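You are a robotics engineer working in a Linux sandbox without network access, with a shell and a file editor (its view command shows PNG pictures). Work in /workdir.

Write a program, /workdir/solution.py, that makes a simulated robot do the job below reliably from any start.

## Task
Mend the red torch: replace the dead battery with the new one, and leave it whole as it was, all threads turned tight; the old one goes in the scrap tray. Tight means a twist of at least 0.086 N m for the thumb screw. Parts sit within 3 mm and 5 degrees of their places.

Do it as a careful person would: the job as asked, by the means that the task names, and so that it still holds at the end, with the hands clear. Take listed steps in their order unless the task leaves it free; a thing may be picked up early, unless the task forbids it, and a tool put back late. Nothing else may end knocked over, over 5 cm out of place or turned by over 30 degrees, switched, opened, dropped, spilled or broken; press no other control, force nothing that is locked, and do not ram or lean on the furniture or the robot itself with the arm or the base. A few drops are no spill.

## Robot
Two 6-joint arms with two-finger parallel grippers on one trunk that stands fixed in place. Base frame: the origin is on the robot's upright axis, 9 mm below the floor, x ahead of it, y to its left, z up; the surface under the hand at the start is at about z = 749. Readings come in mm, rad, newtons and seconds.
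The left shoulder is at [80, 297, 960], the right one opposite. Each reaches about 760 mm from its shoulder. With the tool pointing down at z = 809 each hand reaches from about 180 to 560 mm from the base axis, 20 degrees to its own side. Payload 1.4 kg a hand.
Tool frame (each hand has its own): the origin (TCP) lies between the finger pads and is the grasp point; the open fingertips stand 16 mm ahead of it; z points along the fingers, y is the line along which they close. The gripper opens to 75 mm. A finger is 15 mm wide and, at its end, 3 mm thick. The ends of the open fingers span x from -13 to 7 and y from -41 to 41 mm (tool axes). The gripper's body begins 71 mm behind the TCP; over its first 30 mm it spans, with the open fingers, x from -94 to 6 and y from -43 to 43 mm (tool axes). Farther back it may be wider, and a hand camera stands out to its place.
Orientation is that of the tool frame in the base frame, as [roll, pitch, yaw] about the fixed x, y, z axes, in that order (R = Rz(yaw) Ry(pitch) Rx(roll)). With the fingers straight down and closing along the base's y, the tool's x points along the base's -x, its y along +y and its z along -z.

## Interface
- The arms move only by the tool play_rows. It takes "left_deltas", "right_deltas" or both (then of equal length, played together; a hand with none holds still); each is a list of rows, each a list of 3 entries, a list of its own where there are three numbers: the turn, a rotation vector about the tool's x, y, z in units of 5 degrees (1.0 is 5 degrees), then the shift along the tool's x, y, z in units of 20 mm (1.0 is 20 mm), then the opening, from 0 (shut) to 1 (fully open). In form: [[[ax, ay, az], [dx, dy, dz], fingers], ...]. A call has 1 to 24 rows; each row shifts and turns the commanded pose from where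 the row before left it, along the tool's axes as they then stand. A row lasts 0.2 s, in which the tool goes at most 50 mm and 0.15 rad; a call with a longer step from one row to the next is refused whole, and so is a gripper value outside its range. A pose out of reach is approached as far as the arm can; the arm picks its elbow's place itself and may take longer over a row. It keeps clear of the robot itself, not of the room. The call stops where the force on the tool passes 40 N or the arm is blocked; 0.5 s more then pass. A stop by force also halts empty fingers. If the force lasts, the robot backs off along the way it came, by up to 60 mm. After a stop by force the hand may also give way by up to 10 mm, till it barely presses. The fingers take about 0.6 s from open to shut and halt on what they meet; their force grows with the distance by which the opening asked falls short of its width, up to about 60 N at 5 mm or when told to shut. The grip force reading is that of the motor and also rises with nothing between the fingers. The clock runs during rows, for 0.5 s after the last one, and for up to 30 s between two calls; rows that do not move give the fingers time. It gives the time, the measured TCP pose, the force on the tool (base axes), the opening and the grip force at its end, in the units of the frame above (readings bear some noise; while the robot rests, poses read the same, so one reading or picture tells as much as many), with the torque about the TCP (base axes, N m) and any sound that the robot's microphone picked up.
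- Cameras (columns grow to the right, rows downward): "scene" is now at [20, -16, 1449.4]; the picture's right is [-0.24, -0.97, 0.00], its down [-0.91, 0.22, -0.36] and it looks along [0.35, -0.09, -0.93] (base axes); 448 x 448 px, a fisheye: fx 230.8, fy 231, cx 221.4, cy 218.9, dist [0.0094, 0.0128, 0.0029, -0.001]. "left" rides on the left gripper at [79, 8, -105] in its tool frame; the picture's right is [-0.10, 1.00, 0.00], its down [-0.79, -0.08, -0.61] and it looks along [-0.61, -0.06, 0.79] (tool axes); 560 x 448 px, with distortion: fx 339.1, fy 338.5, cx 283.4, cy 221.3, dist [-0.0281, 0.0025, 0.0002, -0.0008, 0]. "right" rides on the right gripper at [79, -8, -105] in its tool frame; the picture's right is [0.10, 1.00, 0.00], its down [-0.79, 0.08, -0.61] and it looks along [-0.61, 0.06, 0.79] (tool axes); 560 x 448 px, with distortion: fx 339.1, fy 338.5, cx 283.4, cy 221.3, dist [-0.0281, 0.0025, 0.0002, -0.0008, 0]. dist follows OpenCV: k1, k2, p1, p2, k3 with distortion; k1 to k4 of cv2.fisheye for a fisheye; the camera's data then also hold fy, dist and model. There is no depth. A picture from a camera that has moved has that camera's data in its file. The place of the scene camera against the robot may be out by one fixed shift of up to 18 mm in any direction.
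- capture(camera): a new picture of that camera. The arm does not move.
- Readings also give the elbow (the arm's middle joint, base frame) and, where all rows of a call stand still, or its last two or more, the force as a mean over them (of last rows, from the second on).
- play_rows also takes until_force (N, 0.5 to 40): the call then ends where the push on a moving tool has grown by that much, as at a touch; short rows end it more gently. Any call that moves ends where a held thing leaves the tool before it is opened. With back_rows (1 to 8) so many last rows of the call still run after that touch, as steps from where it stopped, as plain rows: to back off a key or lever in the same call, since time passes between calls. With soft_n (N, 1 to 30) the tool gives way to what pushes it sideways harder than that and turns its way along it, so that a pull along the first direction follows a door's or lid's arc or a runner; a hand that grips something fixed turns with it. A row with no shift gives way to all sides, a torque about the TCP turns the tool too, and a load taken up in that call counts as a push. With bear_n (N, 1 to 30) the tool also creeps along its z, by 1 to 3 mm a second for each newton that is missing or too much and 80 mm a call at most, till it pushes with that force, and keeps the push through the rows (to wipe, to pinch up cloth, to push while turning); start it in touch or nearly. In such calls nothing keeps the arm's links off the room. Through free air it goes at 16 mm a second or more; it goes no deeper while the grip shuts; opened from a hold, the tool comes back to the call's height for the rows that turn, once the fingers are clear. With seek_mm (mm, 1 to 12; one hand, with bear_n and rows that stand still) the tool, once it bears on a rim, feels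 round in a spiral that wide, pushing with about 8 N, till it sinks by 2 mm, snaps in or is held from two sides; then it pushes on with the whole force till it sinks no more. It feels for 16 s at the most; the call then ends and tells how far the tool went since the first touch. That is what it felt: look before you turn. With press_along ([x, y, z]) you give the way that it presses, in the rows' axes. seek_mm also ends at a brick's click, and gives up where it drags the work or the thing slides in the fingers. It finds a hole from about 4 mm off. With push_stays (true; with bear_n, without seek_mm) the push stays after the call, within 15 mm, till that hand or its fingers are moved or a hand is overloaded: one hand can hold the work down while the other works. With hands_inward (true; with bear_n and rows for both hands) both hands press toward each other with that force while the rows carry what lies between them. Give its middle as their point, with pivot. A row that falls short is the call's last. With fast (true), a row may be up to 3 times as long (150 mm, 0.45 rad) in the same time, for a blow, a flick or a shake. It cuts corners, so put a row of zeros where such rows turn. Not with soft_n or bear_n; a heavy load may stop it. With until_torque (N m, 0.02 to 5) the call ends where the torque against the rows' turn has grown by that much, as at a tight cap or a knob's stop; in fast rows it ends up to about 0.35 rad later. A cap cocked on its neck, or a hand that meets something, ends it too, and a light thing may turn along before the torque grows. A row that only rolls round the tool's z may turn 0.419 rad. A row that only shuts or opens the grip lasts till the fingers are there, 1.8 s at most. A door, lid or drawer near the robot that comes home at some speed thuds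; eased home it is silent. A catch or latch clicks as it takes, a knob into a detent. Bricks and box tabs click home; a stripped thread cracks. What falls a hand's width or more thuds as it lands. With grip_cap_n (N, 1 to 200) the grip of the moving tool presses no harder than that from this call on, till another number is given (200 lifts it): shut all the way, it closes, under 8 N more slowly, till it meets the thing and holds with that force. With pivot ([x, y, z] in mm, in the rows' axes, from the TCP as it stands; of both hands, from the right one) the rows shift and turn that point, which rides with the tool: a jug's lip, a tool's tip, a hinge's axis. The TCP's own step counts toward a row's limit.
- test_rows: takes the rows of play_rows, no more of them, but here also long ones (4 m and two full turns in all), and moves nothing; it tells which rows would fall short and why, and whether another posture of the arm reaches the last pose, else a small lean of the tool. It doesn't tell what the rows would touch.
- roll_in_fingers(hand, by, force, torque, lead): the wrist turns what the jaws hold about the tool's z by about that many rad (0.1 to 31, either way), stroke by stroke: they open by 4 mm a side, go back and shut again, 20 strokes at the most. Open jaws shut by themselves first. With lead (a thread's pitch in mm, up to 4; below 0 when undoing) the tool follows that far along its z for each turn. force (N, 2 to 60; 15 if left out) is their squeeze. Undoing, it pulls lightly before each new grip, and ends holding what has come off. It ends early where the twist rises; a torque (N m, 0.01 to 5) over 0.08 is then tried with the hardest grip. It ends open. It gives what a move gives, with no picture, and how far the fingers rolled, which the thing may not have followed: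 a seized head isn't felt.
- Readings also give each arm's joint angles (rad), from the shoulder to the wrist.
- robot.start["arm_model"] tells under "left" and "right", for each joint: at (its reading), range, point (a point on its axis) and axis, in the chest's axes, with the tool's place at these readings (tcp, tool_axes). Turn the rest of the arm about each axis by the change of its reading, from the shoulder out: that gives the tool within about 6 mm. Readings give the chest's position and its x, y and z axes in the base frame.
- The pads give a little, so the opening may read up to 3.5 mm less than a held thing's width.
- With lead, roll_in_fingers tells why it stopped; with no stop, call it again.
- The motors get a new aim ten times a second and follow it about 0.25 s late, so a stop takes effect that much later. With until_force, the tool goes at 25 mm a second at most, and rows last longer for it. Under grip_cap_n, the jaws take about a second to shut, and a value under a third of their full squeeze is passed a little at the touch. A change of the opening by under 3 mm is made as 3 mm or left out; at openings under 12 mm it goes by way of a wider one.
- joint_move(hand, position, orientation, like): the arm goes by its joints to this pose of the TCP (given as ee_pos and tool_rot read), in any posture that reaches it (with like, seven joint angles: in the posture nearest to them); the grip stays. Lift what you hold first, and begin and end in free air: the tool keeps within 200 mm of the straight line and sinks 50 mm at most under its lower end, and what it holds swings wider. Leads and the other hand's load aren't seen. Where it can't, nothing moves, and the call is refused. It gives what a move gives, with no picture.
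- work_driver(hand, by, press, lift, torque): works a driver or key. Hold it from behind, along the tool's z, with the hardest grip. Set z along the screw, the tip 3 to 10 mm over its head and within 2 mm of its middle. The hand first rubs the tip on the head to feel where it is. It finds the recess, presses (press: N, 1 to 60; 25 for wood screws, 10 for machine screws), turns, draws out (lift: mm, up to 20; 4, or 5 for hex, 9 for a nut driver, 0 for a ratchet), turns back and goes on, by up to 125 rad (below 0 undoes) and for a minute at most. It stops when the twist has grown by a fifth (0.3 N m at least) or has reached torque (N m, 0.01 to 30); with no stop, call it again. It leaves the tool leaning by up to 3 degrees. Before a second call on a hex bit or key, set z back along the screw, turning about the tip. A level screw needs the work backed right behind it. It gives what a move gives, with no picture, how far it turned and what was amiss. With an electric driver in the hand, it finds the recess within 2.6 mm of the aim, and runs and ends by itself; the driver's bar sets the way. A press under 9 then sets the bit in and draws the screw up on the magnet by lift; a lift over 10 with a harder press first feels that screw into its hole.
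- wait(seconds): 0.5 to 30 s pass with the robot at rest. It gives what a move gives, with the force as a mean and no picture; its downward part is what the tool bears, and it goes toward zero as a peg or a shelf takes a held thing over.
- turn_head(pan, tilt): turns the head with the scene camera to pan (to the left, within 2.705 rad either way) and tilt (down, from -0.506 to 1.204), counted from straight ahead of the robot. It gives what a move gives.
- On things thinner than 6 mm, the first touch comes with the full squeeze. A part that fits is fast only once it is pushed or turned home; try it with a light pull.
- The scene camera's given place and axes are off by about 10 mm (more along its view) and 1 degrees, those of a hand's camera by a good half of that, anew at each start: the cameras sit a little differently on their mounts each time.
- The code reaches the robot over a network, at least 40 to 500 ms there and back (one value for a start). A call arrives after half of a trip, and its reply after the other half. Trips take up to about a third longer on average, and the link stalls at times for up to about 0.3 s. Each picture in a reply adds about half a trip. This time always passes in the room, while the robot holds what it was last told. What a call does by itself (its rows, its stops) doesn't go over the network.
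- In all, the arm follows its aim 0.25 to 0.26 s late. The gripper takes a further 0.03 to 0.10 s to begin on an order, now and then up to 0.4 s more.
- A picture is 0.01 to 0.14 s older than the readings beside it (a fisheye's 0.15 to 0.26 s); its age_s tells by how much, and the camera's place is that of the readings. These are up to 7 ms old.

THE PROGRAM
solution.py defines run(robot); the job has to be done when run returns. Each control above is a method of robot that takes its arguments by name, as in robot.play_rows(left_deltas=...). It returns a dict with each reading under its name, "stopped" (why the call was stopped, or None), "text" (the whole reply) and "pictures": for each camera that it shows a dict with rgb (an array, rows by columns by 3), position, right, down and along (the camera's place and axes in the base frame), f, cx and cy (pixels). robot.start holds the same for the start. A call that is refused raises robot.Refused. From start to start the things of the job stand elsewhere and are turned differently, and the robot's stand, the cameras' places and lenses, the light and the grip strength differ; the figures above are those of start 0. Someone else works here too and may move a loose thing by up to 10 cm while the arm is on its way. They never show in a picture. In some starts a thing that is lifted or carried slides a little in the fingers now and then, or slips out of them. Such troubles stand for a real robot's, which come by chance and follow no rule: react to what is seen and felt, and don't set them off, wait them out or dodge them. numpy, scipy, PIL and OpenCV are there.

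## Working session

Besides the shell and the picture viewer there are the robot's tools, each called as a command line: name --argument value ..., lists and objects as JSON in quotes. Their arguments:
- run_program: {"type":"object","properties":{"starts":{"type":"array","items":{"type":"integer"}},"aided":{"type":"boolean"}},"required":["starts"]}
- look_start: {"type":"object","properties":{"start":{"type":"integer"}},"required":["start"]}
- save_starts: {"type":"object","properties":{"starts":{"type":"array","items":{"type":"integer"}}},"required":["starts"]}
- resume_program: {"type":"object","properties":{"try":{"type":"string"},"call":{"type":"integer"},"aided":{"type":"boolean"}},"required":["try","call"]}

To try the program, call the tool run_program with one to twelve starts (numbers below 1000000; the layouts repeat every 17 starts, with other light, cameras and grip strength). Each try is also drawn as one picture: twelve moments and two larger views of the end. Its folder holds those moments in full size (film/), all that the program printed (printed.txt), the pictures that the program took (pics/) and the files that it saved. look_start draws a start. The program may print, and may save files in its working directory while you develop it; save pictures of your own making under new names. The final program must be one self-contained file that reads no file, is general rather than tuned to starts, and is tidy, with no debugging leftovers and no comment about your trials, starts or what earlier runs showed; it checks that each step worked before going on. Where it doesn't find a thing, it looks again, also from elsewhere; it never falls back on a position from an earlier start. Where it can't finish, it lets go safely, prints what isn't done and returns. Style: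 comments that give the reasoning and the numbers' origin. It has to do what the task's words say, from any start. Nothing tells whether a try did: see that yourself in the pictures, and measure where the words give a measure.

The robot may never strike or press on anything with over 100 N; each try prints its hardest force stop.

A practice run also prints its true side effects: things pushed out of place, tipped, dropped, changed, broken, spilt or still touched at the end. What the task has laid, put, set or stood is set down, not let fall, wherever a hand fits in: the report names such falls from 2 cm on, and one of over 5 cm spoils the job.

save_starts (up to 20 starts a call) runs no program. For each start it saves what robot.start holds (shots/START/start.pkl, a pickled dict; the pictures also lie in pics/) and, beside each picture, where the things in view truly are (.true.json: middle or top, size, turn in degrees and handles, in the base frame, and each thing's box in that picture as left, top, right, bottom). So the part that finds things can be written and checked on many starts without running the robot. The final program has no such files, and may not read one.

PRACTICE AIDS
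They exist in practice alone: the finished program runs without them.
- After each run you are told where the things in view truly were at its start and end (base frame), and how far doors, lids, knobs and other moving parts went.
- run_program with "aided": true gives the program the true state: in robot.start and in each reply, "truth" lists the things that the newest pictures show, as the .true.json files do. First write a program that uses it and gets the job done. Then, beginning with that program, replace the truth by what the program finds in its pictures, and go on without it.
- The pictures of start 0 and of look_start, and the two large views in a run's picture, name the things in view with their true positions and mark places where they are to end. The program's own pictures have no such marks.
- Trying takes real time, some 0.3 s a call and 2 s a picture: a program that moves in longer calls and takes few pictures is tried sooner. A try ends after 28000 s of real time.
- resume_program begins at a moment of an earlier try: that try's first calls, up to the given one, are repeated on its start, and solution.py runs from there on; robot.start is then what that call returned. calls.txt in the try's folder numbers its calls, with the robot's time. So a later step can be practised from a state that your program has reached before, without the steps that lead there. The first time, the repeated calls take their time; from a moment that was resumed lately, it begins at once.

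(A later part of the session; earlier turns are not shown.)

```bash
cd /workdir && cat src/55* src/60*
```

```text
# ---------------------------------------------------------------------------------------------
# Finding the things and keeping track of them
# ---------------------------------------------------------------------------------------------

LYING = spread([1, 1, 0.3], [0.3, 0.3, 1])  # how well a thing just set down on the bench is known
SEATED = spread(0.05, 0.05)


class Bench:
    """Which points round the cradle have been seen to be bare bench."""

    def __init__(self):
        self.grid = np.stack(np.meshgrid(np.arange(-440, 301, 10.0), np.arange(-300, 401, 10.0), [0.0]), -1)[:, :, 0]
        self.votes = np.zeros(self.grid.shape[:2])
        self.kept = []  # outlines that are kept free for setting the batteries down on their way

    def note(self, belief, picture):
        view = belief.pose(picture.camera)
        X = apply(inv(view), self.grid)
        pixels = picture.project(X)
        seen = picture.shows(pixels) & (X[..., 2] > 20)
        seen[seen] = np.isinf(cast(belief.scene(view), unit(X[seen]))[0])
        # Most of what lies near the cradle is bench. Shadows change its brightness but not its hue.
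        near = seen & (norm(self.grid) < 220)
        if near.sum() > 100:
            colour = np.log(picture.sample(pixels) + 5)
            colour -= np.median(colour[near], axis=0)
            alike = (np.ptp(colour, axis=-1) < 0.14) & (np.abs(colour.mean(-1)) < 0.7)
            self.votes += seen * np.where(alike, 1, -1)

    def cells(self, points):
        cell = np.clip(np.rint((points - self.grid[0, 0])[..., :2] / 10) + 1, 0, np.array(self.votes.shape[::-1]) + 1)
        return cell[..., 1].astype(int), cell[..., 0].astype(int)

    def clearance(self, points, taken):
        """The distance from each point to the nearest that is taken or isn't known to be bare."""
        bare = np.pad(np.uint8(self.votes > 0), 1)
        bare[self.cells(taken)] = 0
        return 10 * cv2.distanceTransform(bare, cv2.DIST_L2, 5)[self.cells(points)]

    def headroom(self, points):
        """How high to pass over each point: higher where something lies that has no model."""
        return np.where(np.pad(self.votes, 1)[self.cells(points)] < -1, 42, 18)


def add(belief, name, shape, T, sigma, parent="cradle"):
    belief.put(name, T, sigma, parent)
    belief.shape[name] = shape


def see(arm, knocked=False):
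    """Takes a picture and fits the torch and what is fixed to the bench to it."""
    belief, picture = arm.belief, arm.look()
    if knocked:
        guesses = [belief.pose("body")] + [shift(x, 0, SPLIT) for x in range(0, 90, 14)]
        belief.refit(picture, "body", guesses, spread([5, 2, 1], [2, 1, 2]))
    names = ["cradle", "block"] + [name for name in ("body", "cover", "clip", *SCREWS) if belief.rides_on(name, ["body"])]
    if belief.fit(picture, names) < 0.45:
        # In a posture unlike those seen so far the arm may be further off than the filter expects.
        before = belief.cov.copy()
        belief.loosen(arm.hand, spread(6, 1))
        if belief.fit(picture, names, 0.55) < 0.55:
            belief.cov = before
    return picture


def jolted(belief):
    """The torch lies loose in its cradle: a touch can slide it along, or roll it a little."""
    x, doubt = belief.pose("body")[0, 3], spread([2, 1, 0.1], [0.8, 0.1, 0.6])
    if x < 20:  # its tail is between the cradle's cheeks
        belief.put("body", shift(x, 0, SPLIT), doubt, "cradle")
    else:
        belief.loosen("body", doubt)


def rest_pose(arm):
    """The arm drawn in and swung away from the other one, as far as the wall allows."""
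    yaws = yaw_of(arm.base) + SIDE[arm.hand] * np.arange(25, -31, -5)
    poses = np.array([shift(*arm.shoulder[:2], 240) @ turn("z", yaw) @ shift(275) @ pointing(0, 15) for yaw in yaws])
    return poses[np.minimum(arm.room(poses), 8).argmax()]


def rest(arm):
    if norm((arm.pose - rest_pose(arm))[:3, 3]) > 40:
        arm.travel(rest_pose(arm), None if arm.held else FULL_OPENING)


def go(arm, T, jaws=None):
    """Travels with the other arm out of the way."""
    rest(arm.rig.other(arm))
    arm.travel(T, jaws)


def add_torch(belief):
    add(belief, "body", BODY, shift(0, 0, SPLIT), spread([1, 1, 0.1], [0.5, 0.1, 0.5]))
    for name in ("cover", "lamp", "keeper", "dead battery"):
        add(belief, name, PARTS[name].shape, PARTS[name].seat, SEATED, "body")
    add(belief, "clip", CLIP, CLIP_SEAT, spread(0.3, 0.3), "cover")
    for name, T in SCREWS.items():
        add(belief, name, SCREW, T, spread(0.2, 0.1), "cover")
    # The block for the screws belongs to the same fixture as the cradle.
    add(belief, "block", BLOCK, shift(-209.5, 95, 0), spread([2, 2, 0.2], [0.1, 0.1, 1]))


def find_torch(rig):
    """Finds the torch in the hand cameras, turning the hands to either side if need be."""
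    belief = rig.belief
    pictures = [arm.look() for arm in rig.arms]
    for arm, picture in zip(rig.arms, pictures):
        # The fingers in a picture tell how the camera sits on its mount.
        belief.fit(picture, [arm.hand], shapes=[gripper(arm.hand, arm.opening, True)])

    def views():
        yield from pictures[::-1]
        for swing, arm in itertools.product((35, -70, 35), rig.arms):
            arm.move(arm.pose @ turn("z", swing))
            yield arm.look()

    for picture in views():
        view = belief.pose(picture.camera)
        plane = inv(view) @ shift(0, 0, 740)  # the bench is within about 10 mm of that height
        score, seen = ranked(detect(picture, plane, WHOLE_TORCH, ((200, 750), (-450, 500)), belief.scene(view),
                                    spread([6, 6, 10], [2, 2, 3]), 3))[0]
        if score > 0.68:  # other things reach 0.55 at most
            T = view @ seen
            add(belief, "cradle", CRADLE, shift(*T[:3, 3]) @ turn("z", yaw_of(T)), spread(40, [0.05, 0.05, 10]), None)
            if belief.fit(picture, ["cradle"], shapes=[WHOLE_TORCH], near=[seen]) > 0.6:
                return add_torch(belief)
            del belief.shape["cradle"]
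            belief.put("cradle", np.eye(4), spread(0, 0))
    raise Trouble("the torch is nowhere in sight")


def survey(rig):
    """Looks at the torch from several sides with each hand, which calibrates the arms."""
    belief = rig.belief
    for arm in rig.arms:
        rig.bench.note(belief, see(arm))
    for arm in rig.arms[::-1]:
        for point, distance, swing in (((-60, -90, 0), 360, -40), ((-90, -60, 0), 340, 35), ((-20, 0, 50), 210, 0)):
            go(arm, arm.view(np.array(point), distance, swing=swing))
            rig.bench.note(belief, see(arm))
        if belief.sigma("body", arm.hand)[:3].max() > 1.5:
            raise Trouble(f"the {arm.hand} camera can't make out the torch")


def standing(shape, T):
    """The turn T, shifted so that the shape is centred on the origin and touches z = 0."""
    X = np.vstack([solid.points for solid in placed(shape, T) if solid.outline])
    return shift(*-(X.min(0) + np.ptp(X, axis=0) * [0.5, 0.5, 0])) @ T


def label_side(picture, seen):
    """The new battery has the same outline upside down. Returns the turn, none or a half, that
    puts its red terminal where the picture has it, or None if its faces are seen edge on."""
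    def evidence(twin):
        T = seen @ twin
        terminal = apply(T, TERMINAL)
        facing = ramp(-unit(terminal) @ T[:3, 2], 0.1, 0.4)
        column, row = np.clip(picture.project(terminal), 4, picture.size - 5).round().astype(int)
        return facing * (min(picture.fits[RED, row - 2:row + 3, column - 2:column + 3].max(), 0.6) - 0.3)

    worse, better = sorted((np.eye(4), shift(0, 0, 28.5) @ turn("x", 180)), key=evidence)
    return better if evidence(better) - evidence(worse) > 0.15 else None


def spot(rig, picture, name, shape, around, fallen=False):
    """Searches a picture for a thing near the pose 'around'. One that has fallen may lie on any
    face or lean, on the bench, in the torch or on top of it."""
    belief = rig.belief
    view = belief.pose(picture.camera)
    others = belief.scene(view, [other for other in belief.shape if belief.rides_on(other, [name])])
    region = around[:2, 3:] + (160 if fallen else 250) * BOTH

    def search(postures, heights, doubt, count):
        # Of the two ways round that look nearly alike, the one nearer to how it lay is likelier.
        return ranked((score + 0.03 * (inv(around) @ view @ T @ P)[0, 0], T @ P) for P in postures for height in heights
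                      for score, T in detect(picture, inv(view) @ shift(0, 0, height), Shape(placed(shape, P)),
                                             region, others, doubt, count))

    faces = [np.eye(4)] + [standing(shape, turn(*how)) for how in (("x", 90), ("y", 90), ("y", -90)) if fallen]
    score, seen = search(faces, [0], spread([4, 4, 2], [1, 1, 5]), 6)[0]
    dev_spot(name, [(score, view @ seen)])  #DEV
    face = max(faces, key=lambda P: P[2, :3] @ (view @ seen)[2, :3])
    foot = view @ seen @ inv(face)
    T, doubt = shift(*foot[:2, 3]) @ turn("z", yaw_of(foot)) @ face, LYING * [8, 8, 1, 1, 1, 4]
    if fallen and score < 0.85:
        leans = [(0, roll) for roll in range(-60, 91, 30)] + list(itertools.product((-20, 20), (0, 90)))
        matches = search([standing(shape, turn("y", a) @ turn("x", b)) for a, b in leans], (0, 22, 44), spread([4, 4, 8], 7), 3)
        # A box at the wrong roll has much the same outline, so the best are tried at other rolls too.
        middle = shift(*shape.skin.mean(0))
        best = ranked(try_pose(picture, shape, guess @ middle @ turn("x", roll) @ inv(middle), spread(5, 6), others)
                      for _, guess in matches[:6] for roll in range(-60, 91, 30))[0]
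        dev_spot(name, [(best[0], view @ best[1])])  #DEV
        if best[0] > max(score + 0.03, 0.78):
            (score, seen), T, doubt = best, view @ best[1], spread(8, 5)
    twin = label_side(picture, seen) if shape is BATTERY and fallen else np.eye(4)
    cut_off = not picture.shows(picture.project(apply(seen, shape.points))).all()  # a corner alone fits either way round
    if score < (0.78 if cut_off else 0.68 if fallen else 0.6) or twin is None:
        return False
    add(belief, name, shape, T @ twin, SEATED)
    belief.loosen(name, doubt, inv(face @ twin))
    explained = norm(rig.bench.grid - T[:3, 3]) < norm(shape.points).max() + 25
    rig.bench.votes[explained] = np.maximum(rig.bench.votes[explained], 0)
    return belief.fit(picture, [name], near=[seen @ twin]) > 0.5


def find(rig, name, shape, around, fallen=False):
    """Looks for a thing with both hands, first at 'around' from several sides, then all over the bench."""
    here = around[:3, 3] * [1, 1, 0]
    elsewhere = sorted((np.array([x, y, 0.0]) for x in (-220, 0, 200) for y in (-130, 110)), key=lambda p: norm(p - here))
    for point, swing in [(here, swing) for swing in (0, 35, -35)] + [(point, 0) for point in elsewhere]:
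        for arm in sorted(rig.arms, key=lambda a: norm(a.shoulder - point)):
            T = arm.view(point, 280 if fallen else 320, swing=swing)
            if not arm.held and arm.room(T) > 0:
                go(arm, T, FULL_OPENING)
                if spot(rig, see(arm, fallen), name, shape, shift(*(point - here)) @ around, fallen):
                    return
    raise Trouble(f"the {name} is nowhere in sight")
# ---------------------------------------------------------------------------------------------
# Planning which hand takes a part how, and where it puts it
# ---------------------------------------------------------------------------------------------

class Move(NamedTuple):
    arm: Arm
    reach: np.ndarray  # the tool in the part's frame before the jaws shut
    grasp: np.ndarray  # and once they have turned the part square to them
    goal: np.ndarray
    part: Part  # as it lies
    jaws: float  # their opening while they reach for it


# The ways to hold a battery, as turns that bring the jaws' line to y: across its width, across a
# diagonal (33 degrees from that), across its thickness, and that also when it stands on end.
# With each goes the roll that takes it past its next tipping point on the way to lying flat.
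HOLDS = ([(np.eye(4), 0), (turn("x", 180), -66)]
         + [(turn("x", s * roll), -s * tip) for roll, tip in ((33, 10), (90, 48), (147, 34)) for s in BOTH]
         + [(turn("y", s * 90) @ turn("x", 90), -60) for s in BOTH])


def as_it_lies(name, T):
    """A part the way it offers itself to the jaws at the pose T, its own frame in that one's, and
    the roll with which to set it down."""
    part, (hold, tip) = PARTS[name], max(HOLDS, key=lambda way: way[0][2, :3] @ T[2, :3])
    if not tip:
        return part, hold, tip
    posture = standing(part.shape, hold)
    _, y, z = apply(posture, part.shape.solids[0].points).T
    posture = shift(0, -(y.min() + y.max()) / 2) @ posture
    shape = Shape([solid for solid in placed(part.shape, posture) if solid.outline])
    widest = min(z[y > y.max() - 1].max(), z[y < y.min() + 1].max())
    return part._replace(shape=shape, width=np.ptp(y), grip=(0, widest - 7), offsets=(0,)), posture, tip


def grasp_pose(part, yaw, pitch, offset=0, skew=0, roll=0):
    x, z = part.grip
    z = max(z, 1.5 + 5.8 * np.sin(abs(pitch) * DEG))  # a leaning fingertip has one corner lower
    # A leaning pad trails behind its tip, so the tip goes that much further.
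    ahead = min(part.shape.points[:, 2].max() - z, 20) / 2 * np.tan(pitch * DEG) - offset
    return (shift(x, 0, z) @ turn("z", yaw) @ shift(ahead) @ turn("x", roll) @ pointing(skew, pitch)
            @ shift(0, 0, -TIP))


def free_places(rig, name, kept):
    """Poses on the bare bench where a part has room all round, and what each costs."""
    belief = rig.belief
    x, y, yaw = (a.ravel() for a in np.meshgrid(np.arange(-380, 260, 20), np.arange(-270, 300, 20), np.arange(0, 360, 15)))
    poses = np.array([turn("z", a) for a in yaw])
    poses[:, 0, 3], poses[:, 1, 3] = x, y
    skin = belief.skin(name, name)
    skin = skin[np.unique(np.floor(skin[:, :2] / 12), axis=0, return_index=True)[1]]
    outlines = skin @ poses[:, :3, :3].transpose(0, 2, 1) + poses[:, None, :3, 3]
    taken = [apply(inv(T), shape.skin) for shape, T in Space(belief, [name]).things]
    room, spare = (rig.bench.clearance(outlines, np.vstack(taken + more)).min(1) for more in ([], kept))
    cost = norm(np.c_[x, y] - PARTS[name].parking) / 200 + np.abs(wrap(yaw)) / 360 + ramp(room, 40, 18) + 3 * (spare < 25)
    # Someone may shift a part by 10 cm, and no hand gets nearer than about 20 cm to its shoulder.
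    cost += sum(2 * ramp(norm(np.c_[x, y] - arm.shoulder[:2]), 330, 230) for arm in rig.arms)
    order = np.argsort(cost)
    order = order[room[order] > 18]
    kept = order[np.unique(np.c_[x // 60, y // 60, yaw // 30][order], axis=0, return_index=True)[1]]
    return poses[kept], cost[kept]


def plan(rig, name, goals=None, care=1, without=(), snug=False):
    """The cheapest chain of moves that takes a part to one of the goals, or with none given to a
    free place. Where one grasp can't serve both ends, the part is set down on the way and taken
    anew. 'care' weighs how much an upright, central grasp matters at the goal. 'without' names
    things that will be out of the way. With 'snug' the fingertips may brush the part's neighbours."""
    belief = rig.belief
    here, seated = belief.pose(name), belief.rides_on(name, ["body"])
    free, free_cost = free_places(rig, name, rig.bench.kept if goals is None else [])
    part, posture, tip = as_it_lies(name, here)
    if tip and goals is not None:
        raise Trouble(f"the {name} has tipped over")
    # Narrow jaws come down on the torch's rim, where wide ones might shut on its walls.
    here, jaws = here @ inv(posture), round(part.width + 10) if snug or seated else wide_open(part)
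    places = free @ standing(part.shape, turn("x", tip)) if tip else free
    places = places if goals is None else np.concatenate([places, goals])

    # Columns are grasps. Rows are places, the first of them being the ways to reach for the part.
    styles = list(itertools.product((0, 180), (*range(0, 57, 4), -10, -20), part.offsets[:1 if seated else None]))
    askew = [(0, 0)] if seated else list(itertools.product(range(-30, 31, 10), (0, -10, 10)))
    reaches = np.array([[grasp_pose(part, *style, *way) for style in styles] for way in askew])
    grasps = reaches[askew.index((0, 0))]
    tools = np.concatenate([here @ reaches, places[:, None] @ grasps])
    row = np.arange(len(tools))
    at_start, given = row < len(askew), row >= len(askew) + len(free)
    at_goal = ~at_start if goals is None else given
    awkward = np.array([max(pitch / 50, -pitch / 20) + offset / 30 for _, pitch, offset in styles])
    extra = np.r_[np.abs(askew) @ [1 / 7, 1 / 4], free_cost, np.zeros(given.sum())]
    cost = 0.5 + extra[:, None] + np.select([given, at_start & seated], [care, 8], 1)[:, None] * awkward
    room = np.hstack([arm.room(tools) for arm in rig.arms])
    cost = np.where(room > -4, np.tile(cost, 2) + 2 * ramp(room, 12, -4), np.inf)
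    # At the torch the left hand comes from behind, where neither reflector nor handle hides its work.
    cost[given & (care > 1) | at_start & seated, len(styles):] += 6

    space = Space(belief, [name, *without])

    @functools.lru_cache(maxsize=None)
    def clear(row, column):
        arm = rig.arms[column // len(styles)]
        T, points = tools[row, column % len(styles)], hand_points(arm.hand, jaws if at_start[row] else round(part.width + 14 * (not tip)))
        X, above_tips = apply(T, points), points[:, 2] < 0
        nested = given[row] or at_start[row] and (seated or snug)
        return (X[above_tips, 2].min() > 6 and arm.apart(T, rest_pose(rig.other(arm))) > norm(part.shape.points).max() - 10
                and space.gap(X[above_tips | (not nested)]) > (-2 if snug and at_start[row] else 4)
                and (not at_start[row] or part.shape.gap(apply(inv(here), X)) > 2))

    while True:
        to_go = np.where(at_goal, 0, np.inf)
        for _ in range(4):
            arriving = cost + np.where(at_start, np.inf, to_go)[:, None]
            leaving = cost + arriving.min(0)
            to_go = np.where(at_goal, 0, leaving.min(1))
        first = to_go[at_start].argmin()
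        if np.isinf(to_go[first]):
            if not snug:
                return plan(rig, name, goals, care, without, True)
            raise Trouble(f"no hand can take the {name} from where it is to where it has to go")
        chain = []
        while not at_goal[first]:
            column = leaving[first].argmin()
            chain.append((first, column, arriving[:, column].argmin()))
            first = chain[-1][2]
        blocked = [(row, column) for a, column, b in chain for row in (a, b) if not clear(row, column)]
        if not blocked:
            break
        cost[tuple(zip(*blocked))] = np.inf
    dev_say("plan", name, *[(rig.arms[c // len(styles)].hand, styles[c % len(styles)], askew[a] if at_start[a] else '', round(room[a, c]), ff(to_vector(places[b - len(askew)])[[0, 1, 5]], 0)) for a, c, b in chain])  #DEV
    moves = []
    for a, column, b in chain:
        hand, style = divmod(column, len(styles))
        reach, grasp = inv(posture) @ [reaches[a, style] if at_start[a] else grasps[style], grasps[style]]
        moves.append(Move(rig.arms[hand], reach, grasp, places[b - len(askew)] @ posture, part, jaws))
    return moves


def wide_open(part):
    return min(round(1.4 * part.width + 16), FULL_OPENING)
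```

```bash
cd /workdir && cat src/70* src/85*
```

```text
# ---------------------------------------------------------------------------------------------
# Taking parts up and setting them down
# ---------------------------------------------------------------------------------------------

PADS = shift(-1, 0, TIP - 4)  # where the pads bear on a part, in the tool frame


def lies_flat(T):
    return lean_of(T) < 9 and T[2, 3] < 8


def unmoved(arm, name):
    """Looks whether a thing still is where it was. If it isn't, it is searched for."""
    belief, shape = arm.belief, arm.belief.shape[name]
    before, picture = belief.pose(name), see(arm)
    if belief.rides_on(name, ["body"]):
        return True
    belief.loosen(name, LYING)
    fallen = not lies_flat(before)
    enough = 0.75 if fallen else 0.55
    if belief.fit(picture, [name], enough) < enough and not spot(arm.rig, picture, name, shape, before, fallen):
        find(arm.rig, name, shape, before, name in PARTS)
        return False
    return norm(to_vector(inv(before) @ belief.pose(name))) < 8


def reach_for(rig, name, goals=None, care=1):
    """Plans a part's way and brings the open jaws round it. Returns the moves."""
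    belief = rig.belief
    for _ in range(6):
        moves = plan(rig, name, goals, care)
        arm, reach, _, _, part, jaws = moves[0]
        above = part.shape.points[:, 2].max() - part.grip[1] + 6
        go(arm, raised(belief.pose(name) @ reach, above + 28), jaws)
        if unmoved(arm, name):
            arm.move(raised(belief.pose(name) @ reach, above))
            if unmoved(arm, name):
                arm.settle(raised(belief.pose(name) @ reach, above), 2)
                arm.settle(belief.pose(name) @ reach, 1)
                return moves
    raise Trouble(f"the {name} doesn't stay where it is seen")


def holding(arm):
    return abs(arm.opening - arm.held_width) < 3


def take_hold(move, name, squeeze=None):
    """Shuts the jaws, which centre the part between them and turn it square."""
    arm, belief, part = move.arm, move.arm.belief, move.part
    arm.grip(0, squeeze or part.squeeze)
    for _ in range(2):
        if 0.4 < arm.opening - part.width < 10:  # friction holds it askew
            arm.grip(min(arm.opening + 6, FULL_OPENING))
            arm.grip(0)
    if abs(arm.opening - part.width) > 3:
        arm.grip(move.jaws)
        raise Trouble(f"the jaws didn't get hold of the {name}")
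    kept = from_vector(to_vector(belief.pose(name, arm.hand) @ move.reach) * [1, 0, 1, 0, 1, 0])
    belief.put(name, kept @ inv(move.grasp), SEATED, arm.hand)
    belief.loosen(name, spread([1, 0.15, 0.8], [0.25, 0.6, 0.3]), move.grasp @ PADS)
    arm.held, arm.held_width, belief.load[arm.hand] = name, part.width, part.weight


def watch(arm):
    """Looks at the torch and at how the held part sits in the fingers, where it may have slid."""
    belief, name = arm.belief, arm.held
    if not holding(arm):
        raise Trouble(f"the {name} has slipped out")
    picture, pads, slide = see(arm), inv(belief.value[name]) @ PADS, spread([1, 0, 1], [0, 1.5, 0])
    belief.loosen(name, 0.4 * slide, pads)
    share = belief.fit(picture, [name], 0.7)
    if share < 0.7:
        guesses = [PADS @ turn("y", angle) @ inv(pads) for angle in range(-30, 31, 10)]
        if not belief.refit(picture, name, guesses, spread([3, 0.5, 3], [2, 4.5, 2]), pads, max(share + 0.12, 0.55)):
            belief.fit(picture, [name])


def open_jaws(arm, onto, sigma):
    """Opens the jaws with no strain left in the arm, so that the hand doesn't jump."""
    belief, name = arm.belief, arm.held
    belief.load[arm.hand] = 0.0
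    arm.press(arm.pose, 0 * UP, 12)
    belief.attach(name, onto, sigma)
    arm.held = None
    arm.grip(min(arm.opening + 14, FULL_OPENING))


def let_go(arm, onto, sigma):
    open_jaws(arm, onto, sigma)
    if abs(arm.pose[2, 1]) > 0.3:  # the part leans on the lower finger, which eases it down
        arm.move(arm.pose @ shift(0, 0, -20), 3)
    arm.move(raised(arm.pose, 45))


def lower(arm, goal, onto=None):
    """Carries the held part to a place on the bench, or in a thing, which may get moved meanwhile."""
    belief, name = arm.belief, arm.held
    place = inv(belief.pose(onto or "cradle")) @ goal
    for _ in range(4):
        go(arm, raised(belief.pose(onto or "cradle") @ place, 36 if onto else 20) @ inv(belief.value[name]))
        watch(arm)
        if not onto or unmoved(arm, onto):
            break
    T = belief.pose(onto or "cradle") @ place @ inv(belief.value[name])
    if arm.room(T) < -25:
        raise Trouble(f"the place for the {name} is out of reach")
    arm.move(raised(T, 8), 15)
    belief.load[arm.hand] = 0.0
    arm.press(raised(T, -2), -1.0 * UP)
    if apply(arm.pose - T, arm.point)[2] > 7:
        raise Trouble(f"something is in the way under the {name}")


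def set_down(arm, goal, onto=None):
    name = arm.held
    lower(arm, goal, onto)
    let_go(arm, "cradle", LYING + spread(1, [1, 3, 1]))
    unmoved(arm, name)


def fetch(rig, name, goals=None, care=1, unseat=take_hold):
    """Takes a part up, by way of other places if need be, so that it can go to one of the goals.
    Returns that last move. 'unseat' takes it out of the torch."""
    for _ in range(6):
        move, *more = reach_for(rig, name, goals, care)
        (unseat if rig.belief.parent[name] == "body" else take_hold)(move, name)
        if not more:
            return move
        set_down(move.arm, move.goal)
    raise Trouble(f"the {name} doesn't get to where it has to go")


class Fitting:
    """The held part on its way into a seat, which is given in the frame of another thing."""

    def __init__(self, arm, frame, seat):
        self.arm, self.belief, self.name, self.frame, self.seat = arm, arm.belief, arm.held, frame, seat

    def tool(self, height, x=0.0, y=0.0):
        return self.belief.pose(self.frame) @ shift(x, y, height) @ self.seat @ inv(self.belief.value[self.name])

    @property
    def height(self):
        return (self.belief.pose(self.name, self.frame) - self.seat)[2, 3]

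    def sink(self, height, within, twist=0):
        """Lowers the part to a height. The arm lands within about a millimetre; if the part
        catches on the way, it is rubbed lightly across the spot till it drops in."""
        self.arm.press(self.tool(height), 0 * UP, 3)
        caught = self.height
        dev_say("down", caught)  #DEV
        if caught > height + within:
            star = [r * turn("z", a + twist)[:2, 0] for a in (0, 60, 120) for r in (1, 2, 1, 0, -1, -2, -1, 0)]
            self.arm.drive([(self.tool(caught, *2.5 * p), -1.1 * UP, None) for p in star])
            self.arm.press(self.tool(height), 0 * UP)
            dev_say("rubbed", self.height)  #DEV
        return self.height < height + within

    def enter(self, rim):
        """Brings the part over its seat and down past the height 'rim', where it can catch."""
        arm = self.arm
        go(arm, self.tool(rim + 22))
        watch(arm)
        for attempt in range(5):
            arm.settle(self.tool(rim + 5), 0.8)
            watch(arm)
            arm.settle(self.tool(rim + 3), 0.6)
            dev_say("hover", inv(self.seat) @ self.belief.pose(self.name, self.frame))  #DEV
            # The first step is short, so that a part that catches isn't turned in the fingers.
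            if all(self.sink(max(rim - depth, 1.5), 3.2, 25 * attempt) for depth in (5, 9)):
                return
            jolted(self.belief)
        raise Trouble(f"the {self.name} doesn't go in")


def drawn_out(arm):
    """How far the held part is over its seat. A part that sticks brings the torch up with it."""
    belief = arm.belief
    belief.loosen("body", spread([2, 1, 4], [3, 3, 0.5]))
    see(arm)
    height = Fitting(arm, "body", PARTS[arm.held].seat).height
    dev_say("out", height, belief.pose("body"))  #DEV
    jolted(belief)
    return height
# ---------------------------------------------------------------------------------------------
# Taking the torch apart
# ---------------------------------------------------------------------------------------------

def draw(arm, height):
    """Draws the held part off its seat. If the torch comes along, it is set down again."""
    name, T = arm.held, arm.intent[0]
    arm.press(raised(T, height), 0 * UP, 4)
    if drawn_out(arm) < 8:
        arm.press(T, 0 * UP, 4)
        let_go(arm, "body", SEATED)
        arm.belief.put(name, PARTS[name].seat, SEATED, "body")
        raise Trouble(f"the {name} sticks")
    watch(arm)


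def unseat_cover(move, name):
    """Lifting the cover prises the clip off the body's half of the handle; it stays on the cover's."""
    take_hold(move, name)
    move.arm.belief.loosen("clip", spread(1.5, 1.5))
    draw(move.arm, 45)


def unseat_lamp(move, name):
    take_hold(move, name)
    draw(move.arm, 25)


def unseat_keeper(move, name):
    """The keeper's peg holds more than the torch weighs, so it is rocked off like a tooth while
    the fingertips press on the battery."""
    arm, belief = move.arm, move.arm.belief
    T = raised(belief.pose(name) @ move.grasp, -2.5)
    arm.grip(27)
    arm.press(T, -8 * UP)
    take_hold(move, name, 60)
    pivot = belief.pose("body") @ PARTS[name].seat
    arm.rig.sounds.clear()
    for angle in (5, 9, -6, 14, -9):
        arm.press(pivot @ turn("y", -angle) @ inv(pivot) @ T, -8 * UP)
        if arm.rig.heard("pop"):
            break
    arm.press(T, 0 * UP)
    draw(arm, 25)


@contextlib.contextmanager
def held_down(arm, spots, force):
    """Presses the torch into its cradle with the shut fingertips, beside the other hand, on one
    of the spots (in the torch's frame, the best first)."""
    belief, other = arm.belief, arm.rig.other(arm)
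    space, points = Space(belief, []), hand_points(arm.hand, 0)
    other_hand = gripper(other.hand, round(other.opening), False)

    def merit(T):
        X = apply(T, points)
        apart = min(other_hand.gap(apply(inv(raised(other.pose, h)), X)) for h in (-15, 0, 20, 40))
        return min(arm.room(T), apart, 3 * space.gap(X[points[:, 2] < -10]), 15)

    T = max((shift(*p) @ pointing(bearing(p - arm.shoulder) + swing, 58) @ turn("z", roll) @ shift(0, 0, -TIP)
             for p in apply(belief.pose("body"), spots) for swing in (0, 15, -15, 30, -30, 45, -45) for roll in (90, -90)),
            key=merit)
    dev_say("hold", merit(T), T)  #DEV
    if merit(T) < 5:
        raise Trouble("there is no room to hold the torch down")
    away = raised(T @ shift(0, 0, -70), 40)
    arm.travel(away, 0)
    try:
        see(arm)
        arm.move(raised(T, 14))
        see(arm)
        arm.settle(raised(T, 8), 1.5)
        arm.press(T, -force * UP)
        yield
    finally:
        arm.press(raised(T, 12), 0 * UP, 15)
        arm.move(away)


def unseat_battery(move, name):
    """The battery sits tighter than the torch weighs, so the other hand holds the torch down."""
    arm = move.arm
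    take_hold(move, name)
    with held_down(arm.rig.other(arm), [(22, 2, 14), (-91, -5, 14)], 15):  # on the bulkhead or the pillar
        T = arm.pose
        for height in (10, 20, 30, 45, 60, 75, 90):
            arm.press(raised(T, height), 0 * UP, 4)
            if arm.pose[2, 3] > T[2, 3] + 34:
                break
    if drawn_out(arm) < 25:
        raise Trouble(f"the {name} sticks")
    watch(arm)


def put_aside(rig, name, unseat):
    """Moves a part from the torch to the bench, clear of the places where the batteries will change hands."""
    belief = rig.belief
    if belief.parent[name] != "body":
        return
    rig.bench.kept = []
    for battery, goals, care in (("dead battery", tray_places(belief), 1),
                                 ("new battery", [belief.pose("body") @ BATTERY_SEAT], 8)):
        with contextlib.suppress(Trouble):
            rig.bench.kept += [apply(move.goal, BATTERY.skin) for move in plan(rig, battery, goals, care, [name])]
    move = fetch(rig, name, unseat=unseat)
    set_down(move.arm, move.goal)


def tray_places(belief):
    return [belief.pose("tray") @ shift(0, 0, 4) @ turn("z", yaw) for yaw in (0, 180)]


def in_tray(belief, name):
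    X = belief.skin(name, "tray")
    return (np.abs(X).max(0) < (68, 46, 52)).all() and X[:, 2].min() < 8


def scrap(rig, name):
    belief = rig.belief
    for _ in range(3):
        if in_tray(belief, name):
            return
        move = fetch(rig, name, tray_places(belief), unseat=unseat_battery)
        set_down(move.arm, move.goal, "tray")
    raise Trouble(f"the {name} doesn't stay in the tray")
```

```bash
cd /workdir && cat src/87* src/88* src/90*; cat dev/lib.py; cat dev/park.py
```

```text
# ---------------------------------------------------------------------------------------------
# Putting the torch together
# ---------------------------------------------------------------------------------------------

def sits(arm, name, seat, within=2.0):
    """Looks whether a part is on its seat, and well inside the 3 mm and 5 degrees that are allowed."""
    belief = arm.belief
    jolted(belief)
    belief.loosen(name, spread(1, 1))
    found = belief.refit(see(arm), name, [belief.value[name], seat], spread(1.2, 1.2))
    miss = to_vector(inv(seat) @ belief.pose(name, "body"))
    dev_say("off seat", name, found, miss)  #DEV
    return found and norm(miss[:3]) < within and norm(miss[3:]) < 1.8 * within


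def bring_in(rig, name, rim, ahead=0.0):
    """Fetches a part and starts it into its seat."""
    seat = shift(ahead) @ PARTS[name].seat
    fitting = Fitting(fetch(rig, name, [rig.belief.pose("body") @ seat], 8).arm, "body", seat)
    fitting.enter(rim)
    return fitting


def lay_in(rig, name, rim, within=2.0):
    fitting = bring_in(rig, name, rim)
    arm = fitting.arm
    fitting.sink(-2, within + 2)
    arm.press(fitting.tool(0), -3 * UP, 4)
    let_go(arm, "body", SEATED)
    if not sits(arm, name, fitting.seat, within):
        raise Trouble(f"the {name} isn't on its seat")
    return arm


def over(arm, point):
    """The most upright pose that puts the fingertips on a point of the torch."""
    tip = arm.belief.pose("body") @ shift(*point)
    return max((tip @ pointing(0, lean) @ shift(0, 0, -TIP) for lean in range(0, 45, 4)), key=lambda T: min(arm.room(T), 15))


def press_home(arm, T):
    """Pushes down with the fingertips at T, harder each time, till a catch snaps in."""
    see(arm)
    arm.settle(raised(T, 12), 1)
    arm.rig.sounds.clear()
    for force in (6, 10, 14, 18, 23, 28):
        arm.press(T, -force * UP, 4)
        if arm.rig.heard("snap"):
            break
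    arm.press(raised(T, 10), 0 * UP, 12)
    return arm.rig.heard("snap")


def fit_battery(rig, name):
    """Goes in black end first, as the dead one lay: down the middle of the bay, then along its
    rear wall, past the contacts."""
    fitting = bring_in(rig, name, 31, 0.85)
    arm = fitting.arm
    for height in (15, 5, 0):
        arm.press(fitting.tool(height, -2), 0 * UP, 4)
    for force in (5, 10, 15, 21, 28):
        arm.press(fitting.tool(0), -force * UP)
        dev_say("battery", force, fitting.height)  #DEV
        if force >= 15 and fitting.height < 1.2:
            break
    let_go(arm, "body", SEATED)
    if not sits(arm, name, BATTERY_SEAT):
        raise Trouble(f"the {name} isn't down in its bay")


def fit_keeper(rig, name):
    rig.sounds.clear()
    arm = lay_in(rig, name, PEG, 4)
    snapped = rig.heard("snap")
    if not snapped:
        T = over(arm, (-87, 0, 22.4))
        arm.move(raised(T, 22), jaws=13)  # a fingertip on either side of the peg
        snapped = press_home(arm, T)
        arm.move(raised(T, 40), jaws=50)
    if not (sits(arm, name, PARTS[name].seat) and snapped):
        raise Trouble(f"the {name} doesn't snap on")


def fit_clip(rig, name):
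    """The clip rides loose on the cover's half of the handle. It is slid to and fro till it drops
    between two ribs there. Pressing it home would tip the torch, so the other hand holds that down."""
    arm = fetch(rig, name, [rig.belief.pose("body") @ CLIP_SEAT], 8).arm
    fitting = Fitting(arm, "body", CLIP_SEAT)
    rig.sounds.clear()
    with held_down(rig.other(arm), [(x, -8, COVER_TOP + 1) for x in (-40, -70, 0, 30, -100)], 12):
        for x in (-7, 7, -3, 0):
            arm.press(fitting.tool(0, x), -0.5 * UP, 2)
        arm.press(fitting.tool(0), -5 * UP)
        open_jaws(arm, "cover", spread(1, 1))
        T, snapped = over(arm, (-36, 62, 13)), rig.heard("snap")
        arm.move(raised(T, 18))
        if not snapped:
            arm.grip(6)
            snapped = press_home(arm, T)
    arm.move(raised(T, 40), jaws=50)
    dev_true("clip", "cover")  #DEV
    if not (sits(arm, name, CLIP_SEAT, 4) and snapped):
        raise Trouble("the clip doesn't snap on")
# ---------------------------------------------------------------------------------------------
# When something has gone wrong
# ---------------------------------------------------------------------------------------------

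def empty_hand(arm):
    """Leaves a held part where it is if that is its seat, or else sets it down at a safe place."""
    rig, belief, name = arm.rig, arm.belief, arm.held
    if name == "body":
        let_go(arm, "cradle", spread(2, 2))
    elif norm((belief.pose(name, "body") - PARTS[name].seat)[:3, 3]) < 8:
        let_go(arm, "cover" if name in (*SCREWS, "clip") else "body", spread(1, 1))
    elif name in SCREWS:
        Knob(rig, name).insert("block", BLOCK_TOP)
    else:
        belief.load[arm.hand] = PARTS[name].weight
        arm.press(raised(arm.pose, 15), 0 * UP)
        watch(arm)
        places, cost = free_places(rig, name, [])
        places = places @ as_it_lies(name, belief.pose(name))[1]
        tools = places @ inv(belief.value[name])
        cost += norm((tools - arm.pose)[:, :3, 3]) / 100 + 10 * ramp(arm.room(tools), 8, -20)
        set_down(arm, places[cost.argmin()])


def set_right(rig, name):
    """Gets a fallen part to lie flat on the bench, a quarter turn at a time."""
    for _ in range(5):
        if lies_flat(rig.belief.pose(name)) or name == "dead battery" and in_tray(rig.belief, name):
            return
        move = fetch(rig, name)
        set_down(move.arm, move.goal)
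        dev_true(name.split()[0])  #DEV
    raise Trouble(f"the {name} doesn't lie flat")


def reseat_torch(rig, within):
    """Puts the torch back in its cradle if it has slid forward by more than 'within'."""
    belief, arm, part = rig.belief, rig.left, PARTS["body"]
    waist = (part.grip[0], 0, part.grip[1])
    for _ in range(3):
        slid = belief.pose("body")[0, 3]
        dev_say("slid", slid)  #DEV
        if slid < within:
            return
        go(arm, raised(over(arm, waist), 60), FULL_OPENING)
        see(arm)
        arm.settle(raised(over(arm, waist), 40), 2)
        T = over(arm, waist)
        arm.settle(T, 1.5)
        grasp = inv(belief.pose("body")) @ T
        take_hold(Move(arm, grasp, grasp, None, part, FULL_OPENING), "body")
        fitting, lift = Fitting(arm, "cradle", shift(0, 0, SPLIT)), 16 if slid > 20 else 4
        for T in (raised(T, lift), fitting.tool(lift, 3), fitting.tool(2, 3)):
            arm.press(T, 0 * UP)
        arm.press(fitting.tool(2), np.array([-3.0, 0, 0]))
        arm.press(fitting.tool(-4), np.array([-2.0, 0, 0]))
        let_go(arm, "cradle", spread(2, 2))
        see(arm, True)
        jolted(belief)
    raise Trouble("the torch doesn't go back into its cradle")


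def free_hands(rig):
    belief = rig.belief
    for arm in rig.arms:
        if arm.held and holding(arm):
            empty_hand(arm)
        elif arm.held:
            rig.lost.add(arm.held)
            belief.attach(arm.held, "cradle", LYING)
            arm.held, belief.load[arm.hand] = None, 0.0
        if "body" in belief.shape and arm.pose[2, 3] < 130:
            arm.grip(max(arm.jaws, min(arm.opening + 8, FULL_OPENING)))
            arm.move(raised(arm.pose, 50))


def recover(rig):
    """Gets to a state from which a step can begin anew: the hands empty, the torch in its cradle,
    and each loose part found and lying flat."""
    belief = rig.belief
    free_hands(rig)
    for name in sorted(rig.lost):
        if name == "body":
            see(rig.left, True)
        else:
            find(rig, name, PARTS[name].shape, belief.pose(name), True)
        dev_true(name.split()[0], "body")  #DEV
        rig.lost.remove(name)
    if "body" in belief.shape:
        for name in PARTS:
            if name != "body" and belief.parent.get(name) == "cradle":
                set_right(rig, name)
        reseat_torch(rig, 8)
# ---------------------------------------------------------------------------------------------
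# The job
# ---------------------------------------------------------------------------------------------

def prepare(rig):
    belief = rig.belief
    if "body" not in belief.shape:
        find_torch(rig)
    survey(rig)
    # Both are sought first on the lens's side of the cradle; the block takes up the other side.
    for name, shape, around in (("tray", TRAY, shift(190, -60, 0)), ("new battery", BATTERY, shift(170, 60, 0))):
        if name not in belief.shape:
            find(rig, name, shape, around)


STEPS = [
    ("find the torch, the tray and the new battery", prepare),
    *((f"take the {name} out", remove_screw, name) for name in SCREWS),
    ("lift the cover off", put_aside, "cover", unseat_cover),
    ("take the side lamp out", put_aside, "lamp", unseat_lamp),
    ("take the battery's keeper off", put_aside, "keeper", unseat_keeper),
    ("put the dead battery in the scrap tray", scrap, "dead battery"),
    ("fit the new battery", fit_battery, "new battery"),
    ("snap the keeper on", fit_keeper, "keeper"),
    ("put the side lamp back", lay_in, "lamp", PEG),
    ("put the cover back", lay_in, "cover", 13),
    ("snap the handle's clip on", fit_clip, "clip"),
    *((f"put the {name} back", fit_screw, name) for name in SCREWS),
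    *((f"tighten the {name}", tighten_screw, name) for name in SCREWS),
    ("leave the torch in its cradle as it lay", reseat_torch, 2.5),
]


def withdraw(rig):
    free_hands(rig)
    if "body" in rig.belief.shape:
        for arm in rig.arms:
            rest(arm)


def attempt(rig, what, step, *arguments, remedy=recover):
    for tries in range(8):
        try:
            if tries:
                remedy(rig)
            step(rig, *arguments)
            return True
        except (Trouble, np.linalg.LinAlgError) as trouble:
            print(f"Trying to {what}: {trouble}.")
            dev_trouble(trouble, tries)  #DEV
    return False


def work(rig, steps):
    for k, step in enumerate(steps):
        if not attempt(rig, *step):
            return [what for what, *_ in steps[k:]]
        dev_step(step[0])  #DEV
    return []


def run(robot):
    rig = Rig(robot)
    undone = work(rig, STEPS)
    if not attempt(rig, "take the hands away", withdraw, remedy=free_hands):
        undone.append("take the hands away")
    print(f"Not done: {'; '.join(undone)}." if undone else "The torch is mended.")
"""development: the program's own code, and the pictures of a run with the belief at that time"""
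import sys,glob,json,pickle,zlib,cv2,numpy as np
for f in sorted(glob.glob('/workdir/src/*.py')): exec(compile(open(f).read(),f,'exec'))
exec(open('/workdir/dev/hooks.py').read());DEV.draw=False;DEV.out='/tmp'
def rundir(run):
    r,_,s=run.partition('_');return sorted(glob.glob(f'/workdir/runs/{r}_start{s or "*"}'))[0]
class V: pass
def views(run,ns=None):
    out=[];d0=rundir(run);L=[(k,o) for n,k,o in pickle.load(open(d0+'/log.pkl','rb')) if n=='capture']
    files={}
    if not os.path.exists(d0+'/keys.pkl'):
        for f in glob.glob(d0+'/pics/*.png'): files[cv2.imread(f)[200,200:208,::-1].tobytes()]=f
        try: pickle.dump(files,open(d0+'/keys.pkl','wb'))
        except Exception: pass
    else: files=pickle.load(open(d0+'/keys.pkl','rb'))
    for k,o in L:
        if ns is None or o['n'] in ns:
            v=V();v.h=k['camera'];d=dict(o['pictures'][v.h]);d['rgb']=cv2.imread(files[d['key']])[...,::-1]
            v.pic=Picture(d,v.h);v.raw=d['rgb'];v.i=o['n'];v.run=run;v.truth=o.get('truth')
            v.b=Belief();dev_restore(v.b,zlib.decompress(o['belief']));out.append(v)
    return out
def truth(s):
    T={}
    for c in ('scene','left','right'):
        for t in json.load(open(f'/workdir/shots/{s}/pics/000_{c}.true.json'))['things']:
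            if 'centre' in t: T[t['name']]=t
    return T
def torchframe(s):
    t=truth(s)['case cover'];return shift(*t['centre'][:2],t['foot_top_z'][0])@turn('z',t['yaw'])@shift(0,-14.5,-40)
BAT=[(267,1,-66),(221,39,-113),(196,71,39),(97,123,-6),(213,32,98),(248,114,179),(163,147,-16),(222,-7,-36),(-1,133,39),(248,20,131),(232,173,-61),(173,90,110),(218,79,148),(220,128,46),(254,42,-172),(223,-13,-17),(144,142,159)]
def fake(s):
    r=V();r.start=pickle.load(open(f'/workdir/shots/{s}/start.pkl','rb'));rig=Rig(r);b=rig.belief;T=torchframe(s);t=truth(s)['scrap tray']
    add(b,'cradle',CRADLE,T,LYING,None);add(b,'body',BODY,shift(0,0,SPLIT),LYING)
    for n in ('cover','lamp','keeper','dead battery'): add(b,n,PARTS[n].shape,PARTS[n].seat,LYING,'body')
    add(b,'clip',CLIP,CLIP_SEAT,LYING,'cover')
    for n in SCREWS: add(b,n,SCREW,SCREWS[n],LYING,'cover')
    add(b,'block',BLOCK,shift(-209.5,95,0),LYING)
    add(b,'tray',TRAY,inv(T)@shift(*t['centre'][:2],T[2,3])@turn('z',t['yaw']),LYING)
    add(b,'new battery',BATTERY,shift(*BAT[s][:2])@turn('z',BAT[s][2]),LYING)
    x,y,_=np.moveaxis(rig.bench.grid,-1,0);rig.bench.votes=pickle.load(open('/workdir/dev/votes.pkl','rb')).get(s,1.*((y>-235)&(x>-360)&((y<170)|(x<-220))))
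    return rig
def loadsnap(run,n):
    d=rundir(run);r=V();blob=pickle.load(open(d+'/snaps.pkl','rb'))[n];r.start=pickle.loads(zlib.decompress(blob))[2];rig=Rig(r);dev_resume(rig,(n,base64.b64encode(blob)));return rig
exec(open('/workdir/dev/lib.py').read())
def dev_say(*a): pass
def one(s):
    rig=fake(s);b=rig.belief;r=[]
    def show(name,ms): r.append(name[:4]+' '+','.join(m.arm.hand[0]+ff(to_vector(m.goal)[[0,1,5]],0) for m in ms))
    for n in SCREWS: b.put(n,SOCKETS[n],LYING,'block')
    for name in ('cover','lamp','keeper'):
        rig.bench.kept=[apply(move.goal, BATTERY.skin) for n, goals, care in (("dead battery", tray_places(b), 1), ("new battery", [b.pose("body") @ BATTERY_SEAT], 8)) for move in plan(rig, n, goals, care, [name])]
        ms=plan(rig,name);show(name,ms);b.put(name,ms[-1].goal,LYING,'cradle');r[-1]+=f' d{norm((ms[-1].goal[:3,3]-rig.left.shoulder)[:2]):.0f}'
    ms=plan(rig,'dead battery',tray_places(b));show('dead',ms[:-1]);b.put('dead battery',ms[-1].goal,LYING,'cradle')
    show('new',plan(rig,'new battery',[b.pose("body") @ BATTERY_SEAT],8)[:-1])
    b.put('new battery',BATTERY_SEAT,LYING,'body');rng=np.random.default_rng(s);res=''
    for name in ('keeper','lamp','cover'):
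        P=b.pose(name);res+=' '
        for a in range(0,360,45):
            T=shift(*95*turn('z',a)[:2,0])@P@turn('z',rng.uniform(-20,20));b.put(name,T,LYING,'cradle');X=b.skin(name,'cradle')
            if Space(b,[name]).gap(X)<8 or X[:,1].min()<-235: continue
            try: ms=plan(rig,name,[b.pose('body')@PARTS[name].seat],8);res+=str(len(ms))
            except Trouble: res+='X'
        b.put(name,PARTS[name].seat,LYING,'body')
    r.append(res)
    return f'{s} '+'; '.join(r)
with multiprocessing.Pool(4) as p: print('\n'.join(p.map(one,range(17))))
```

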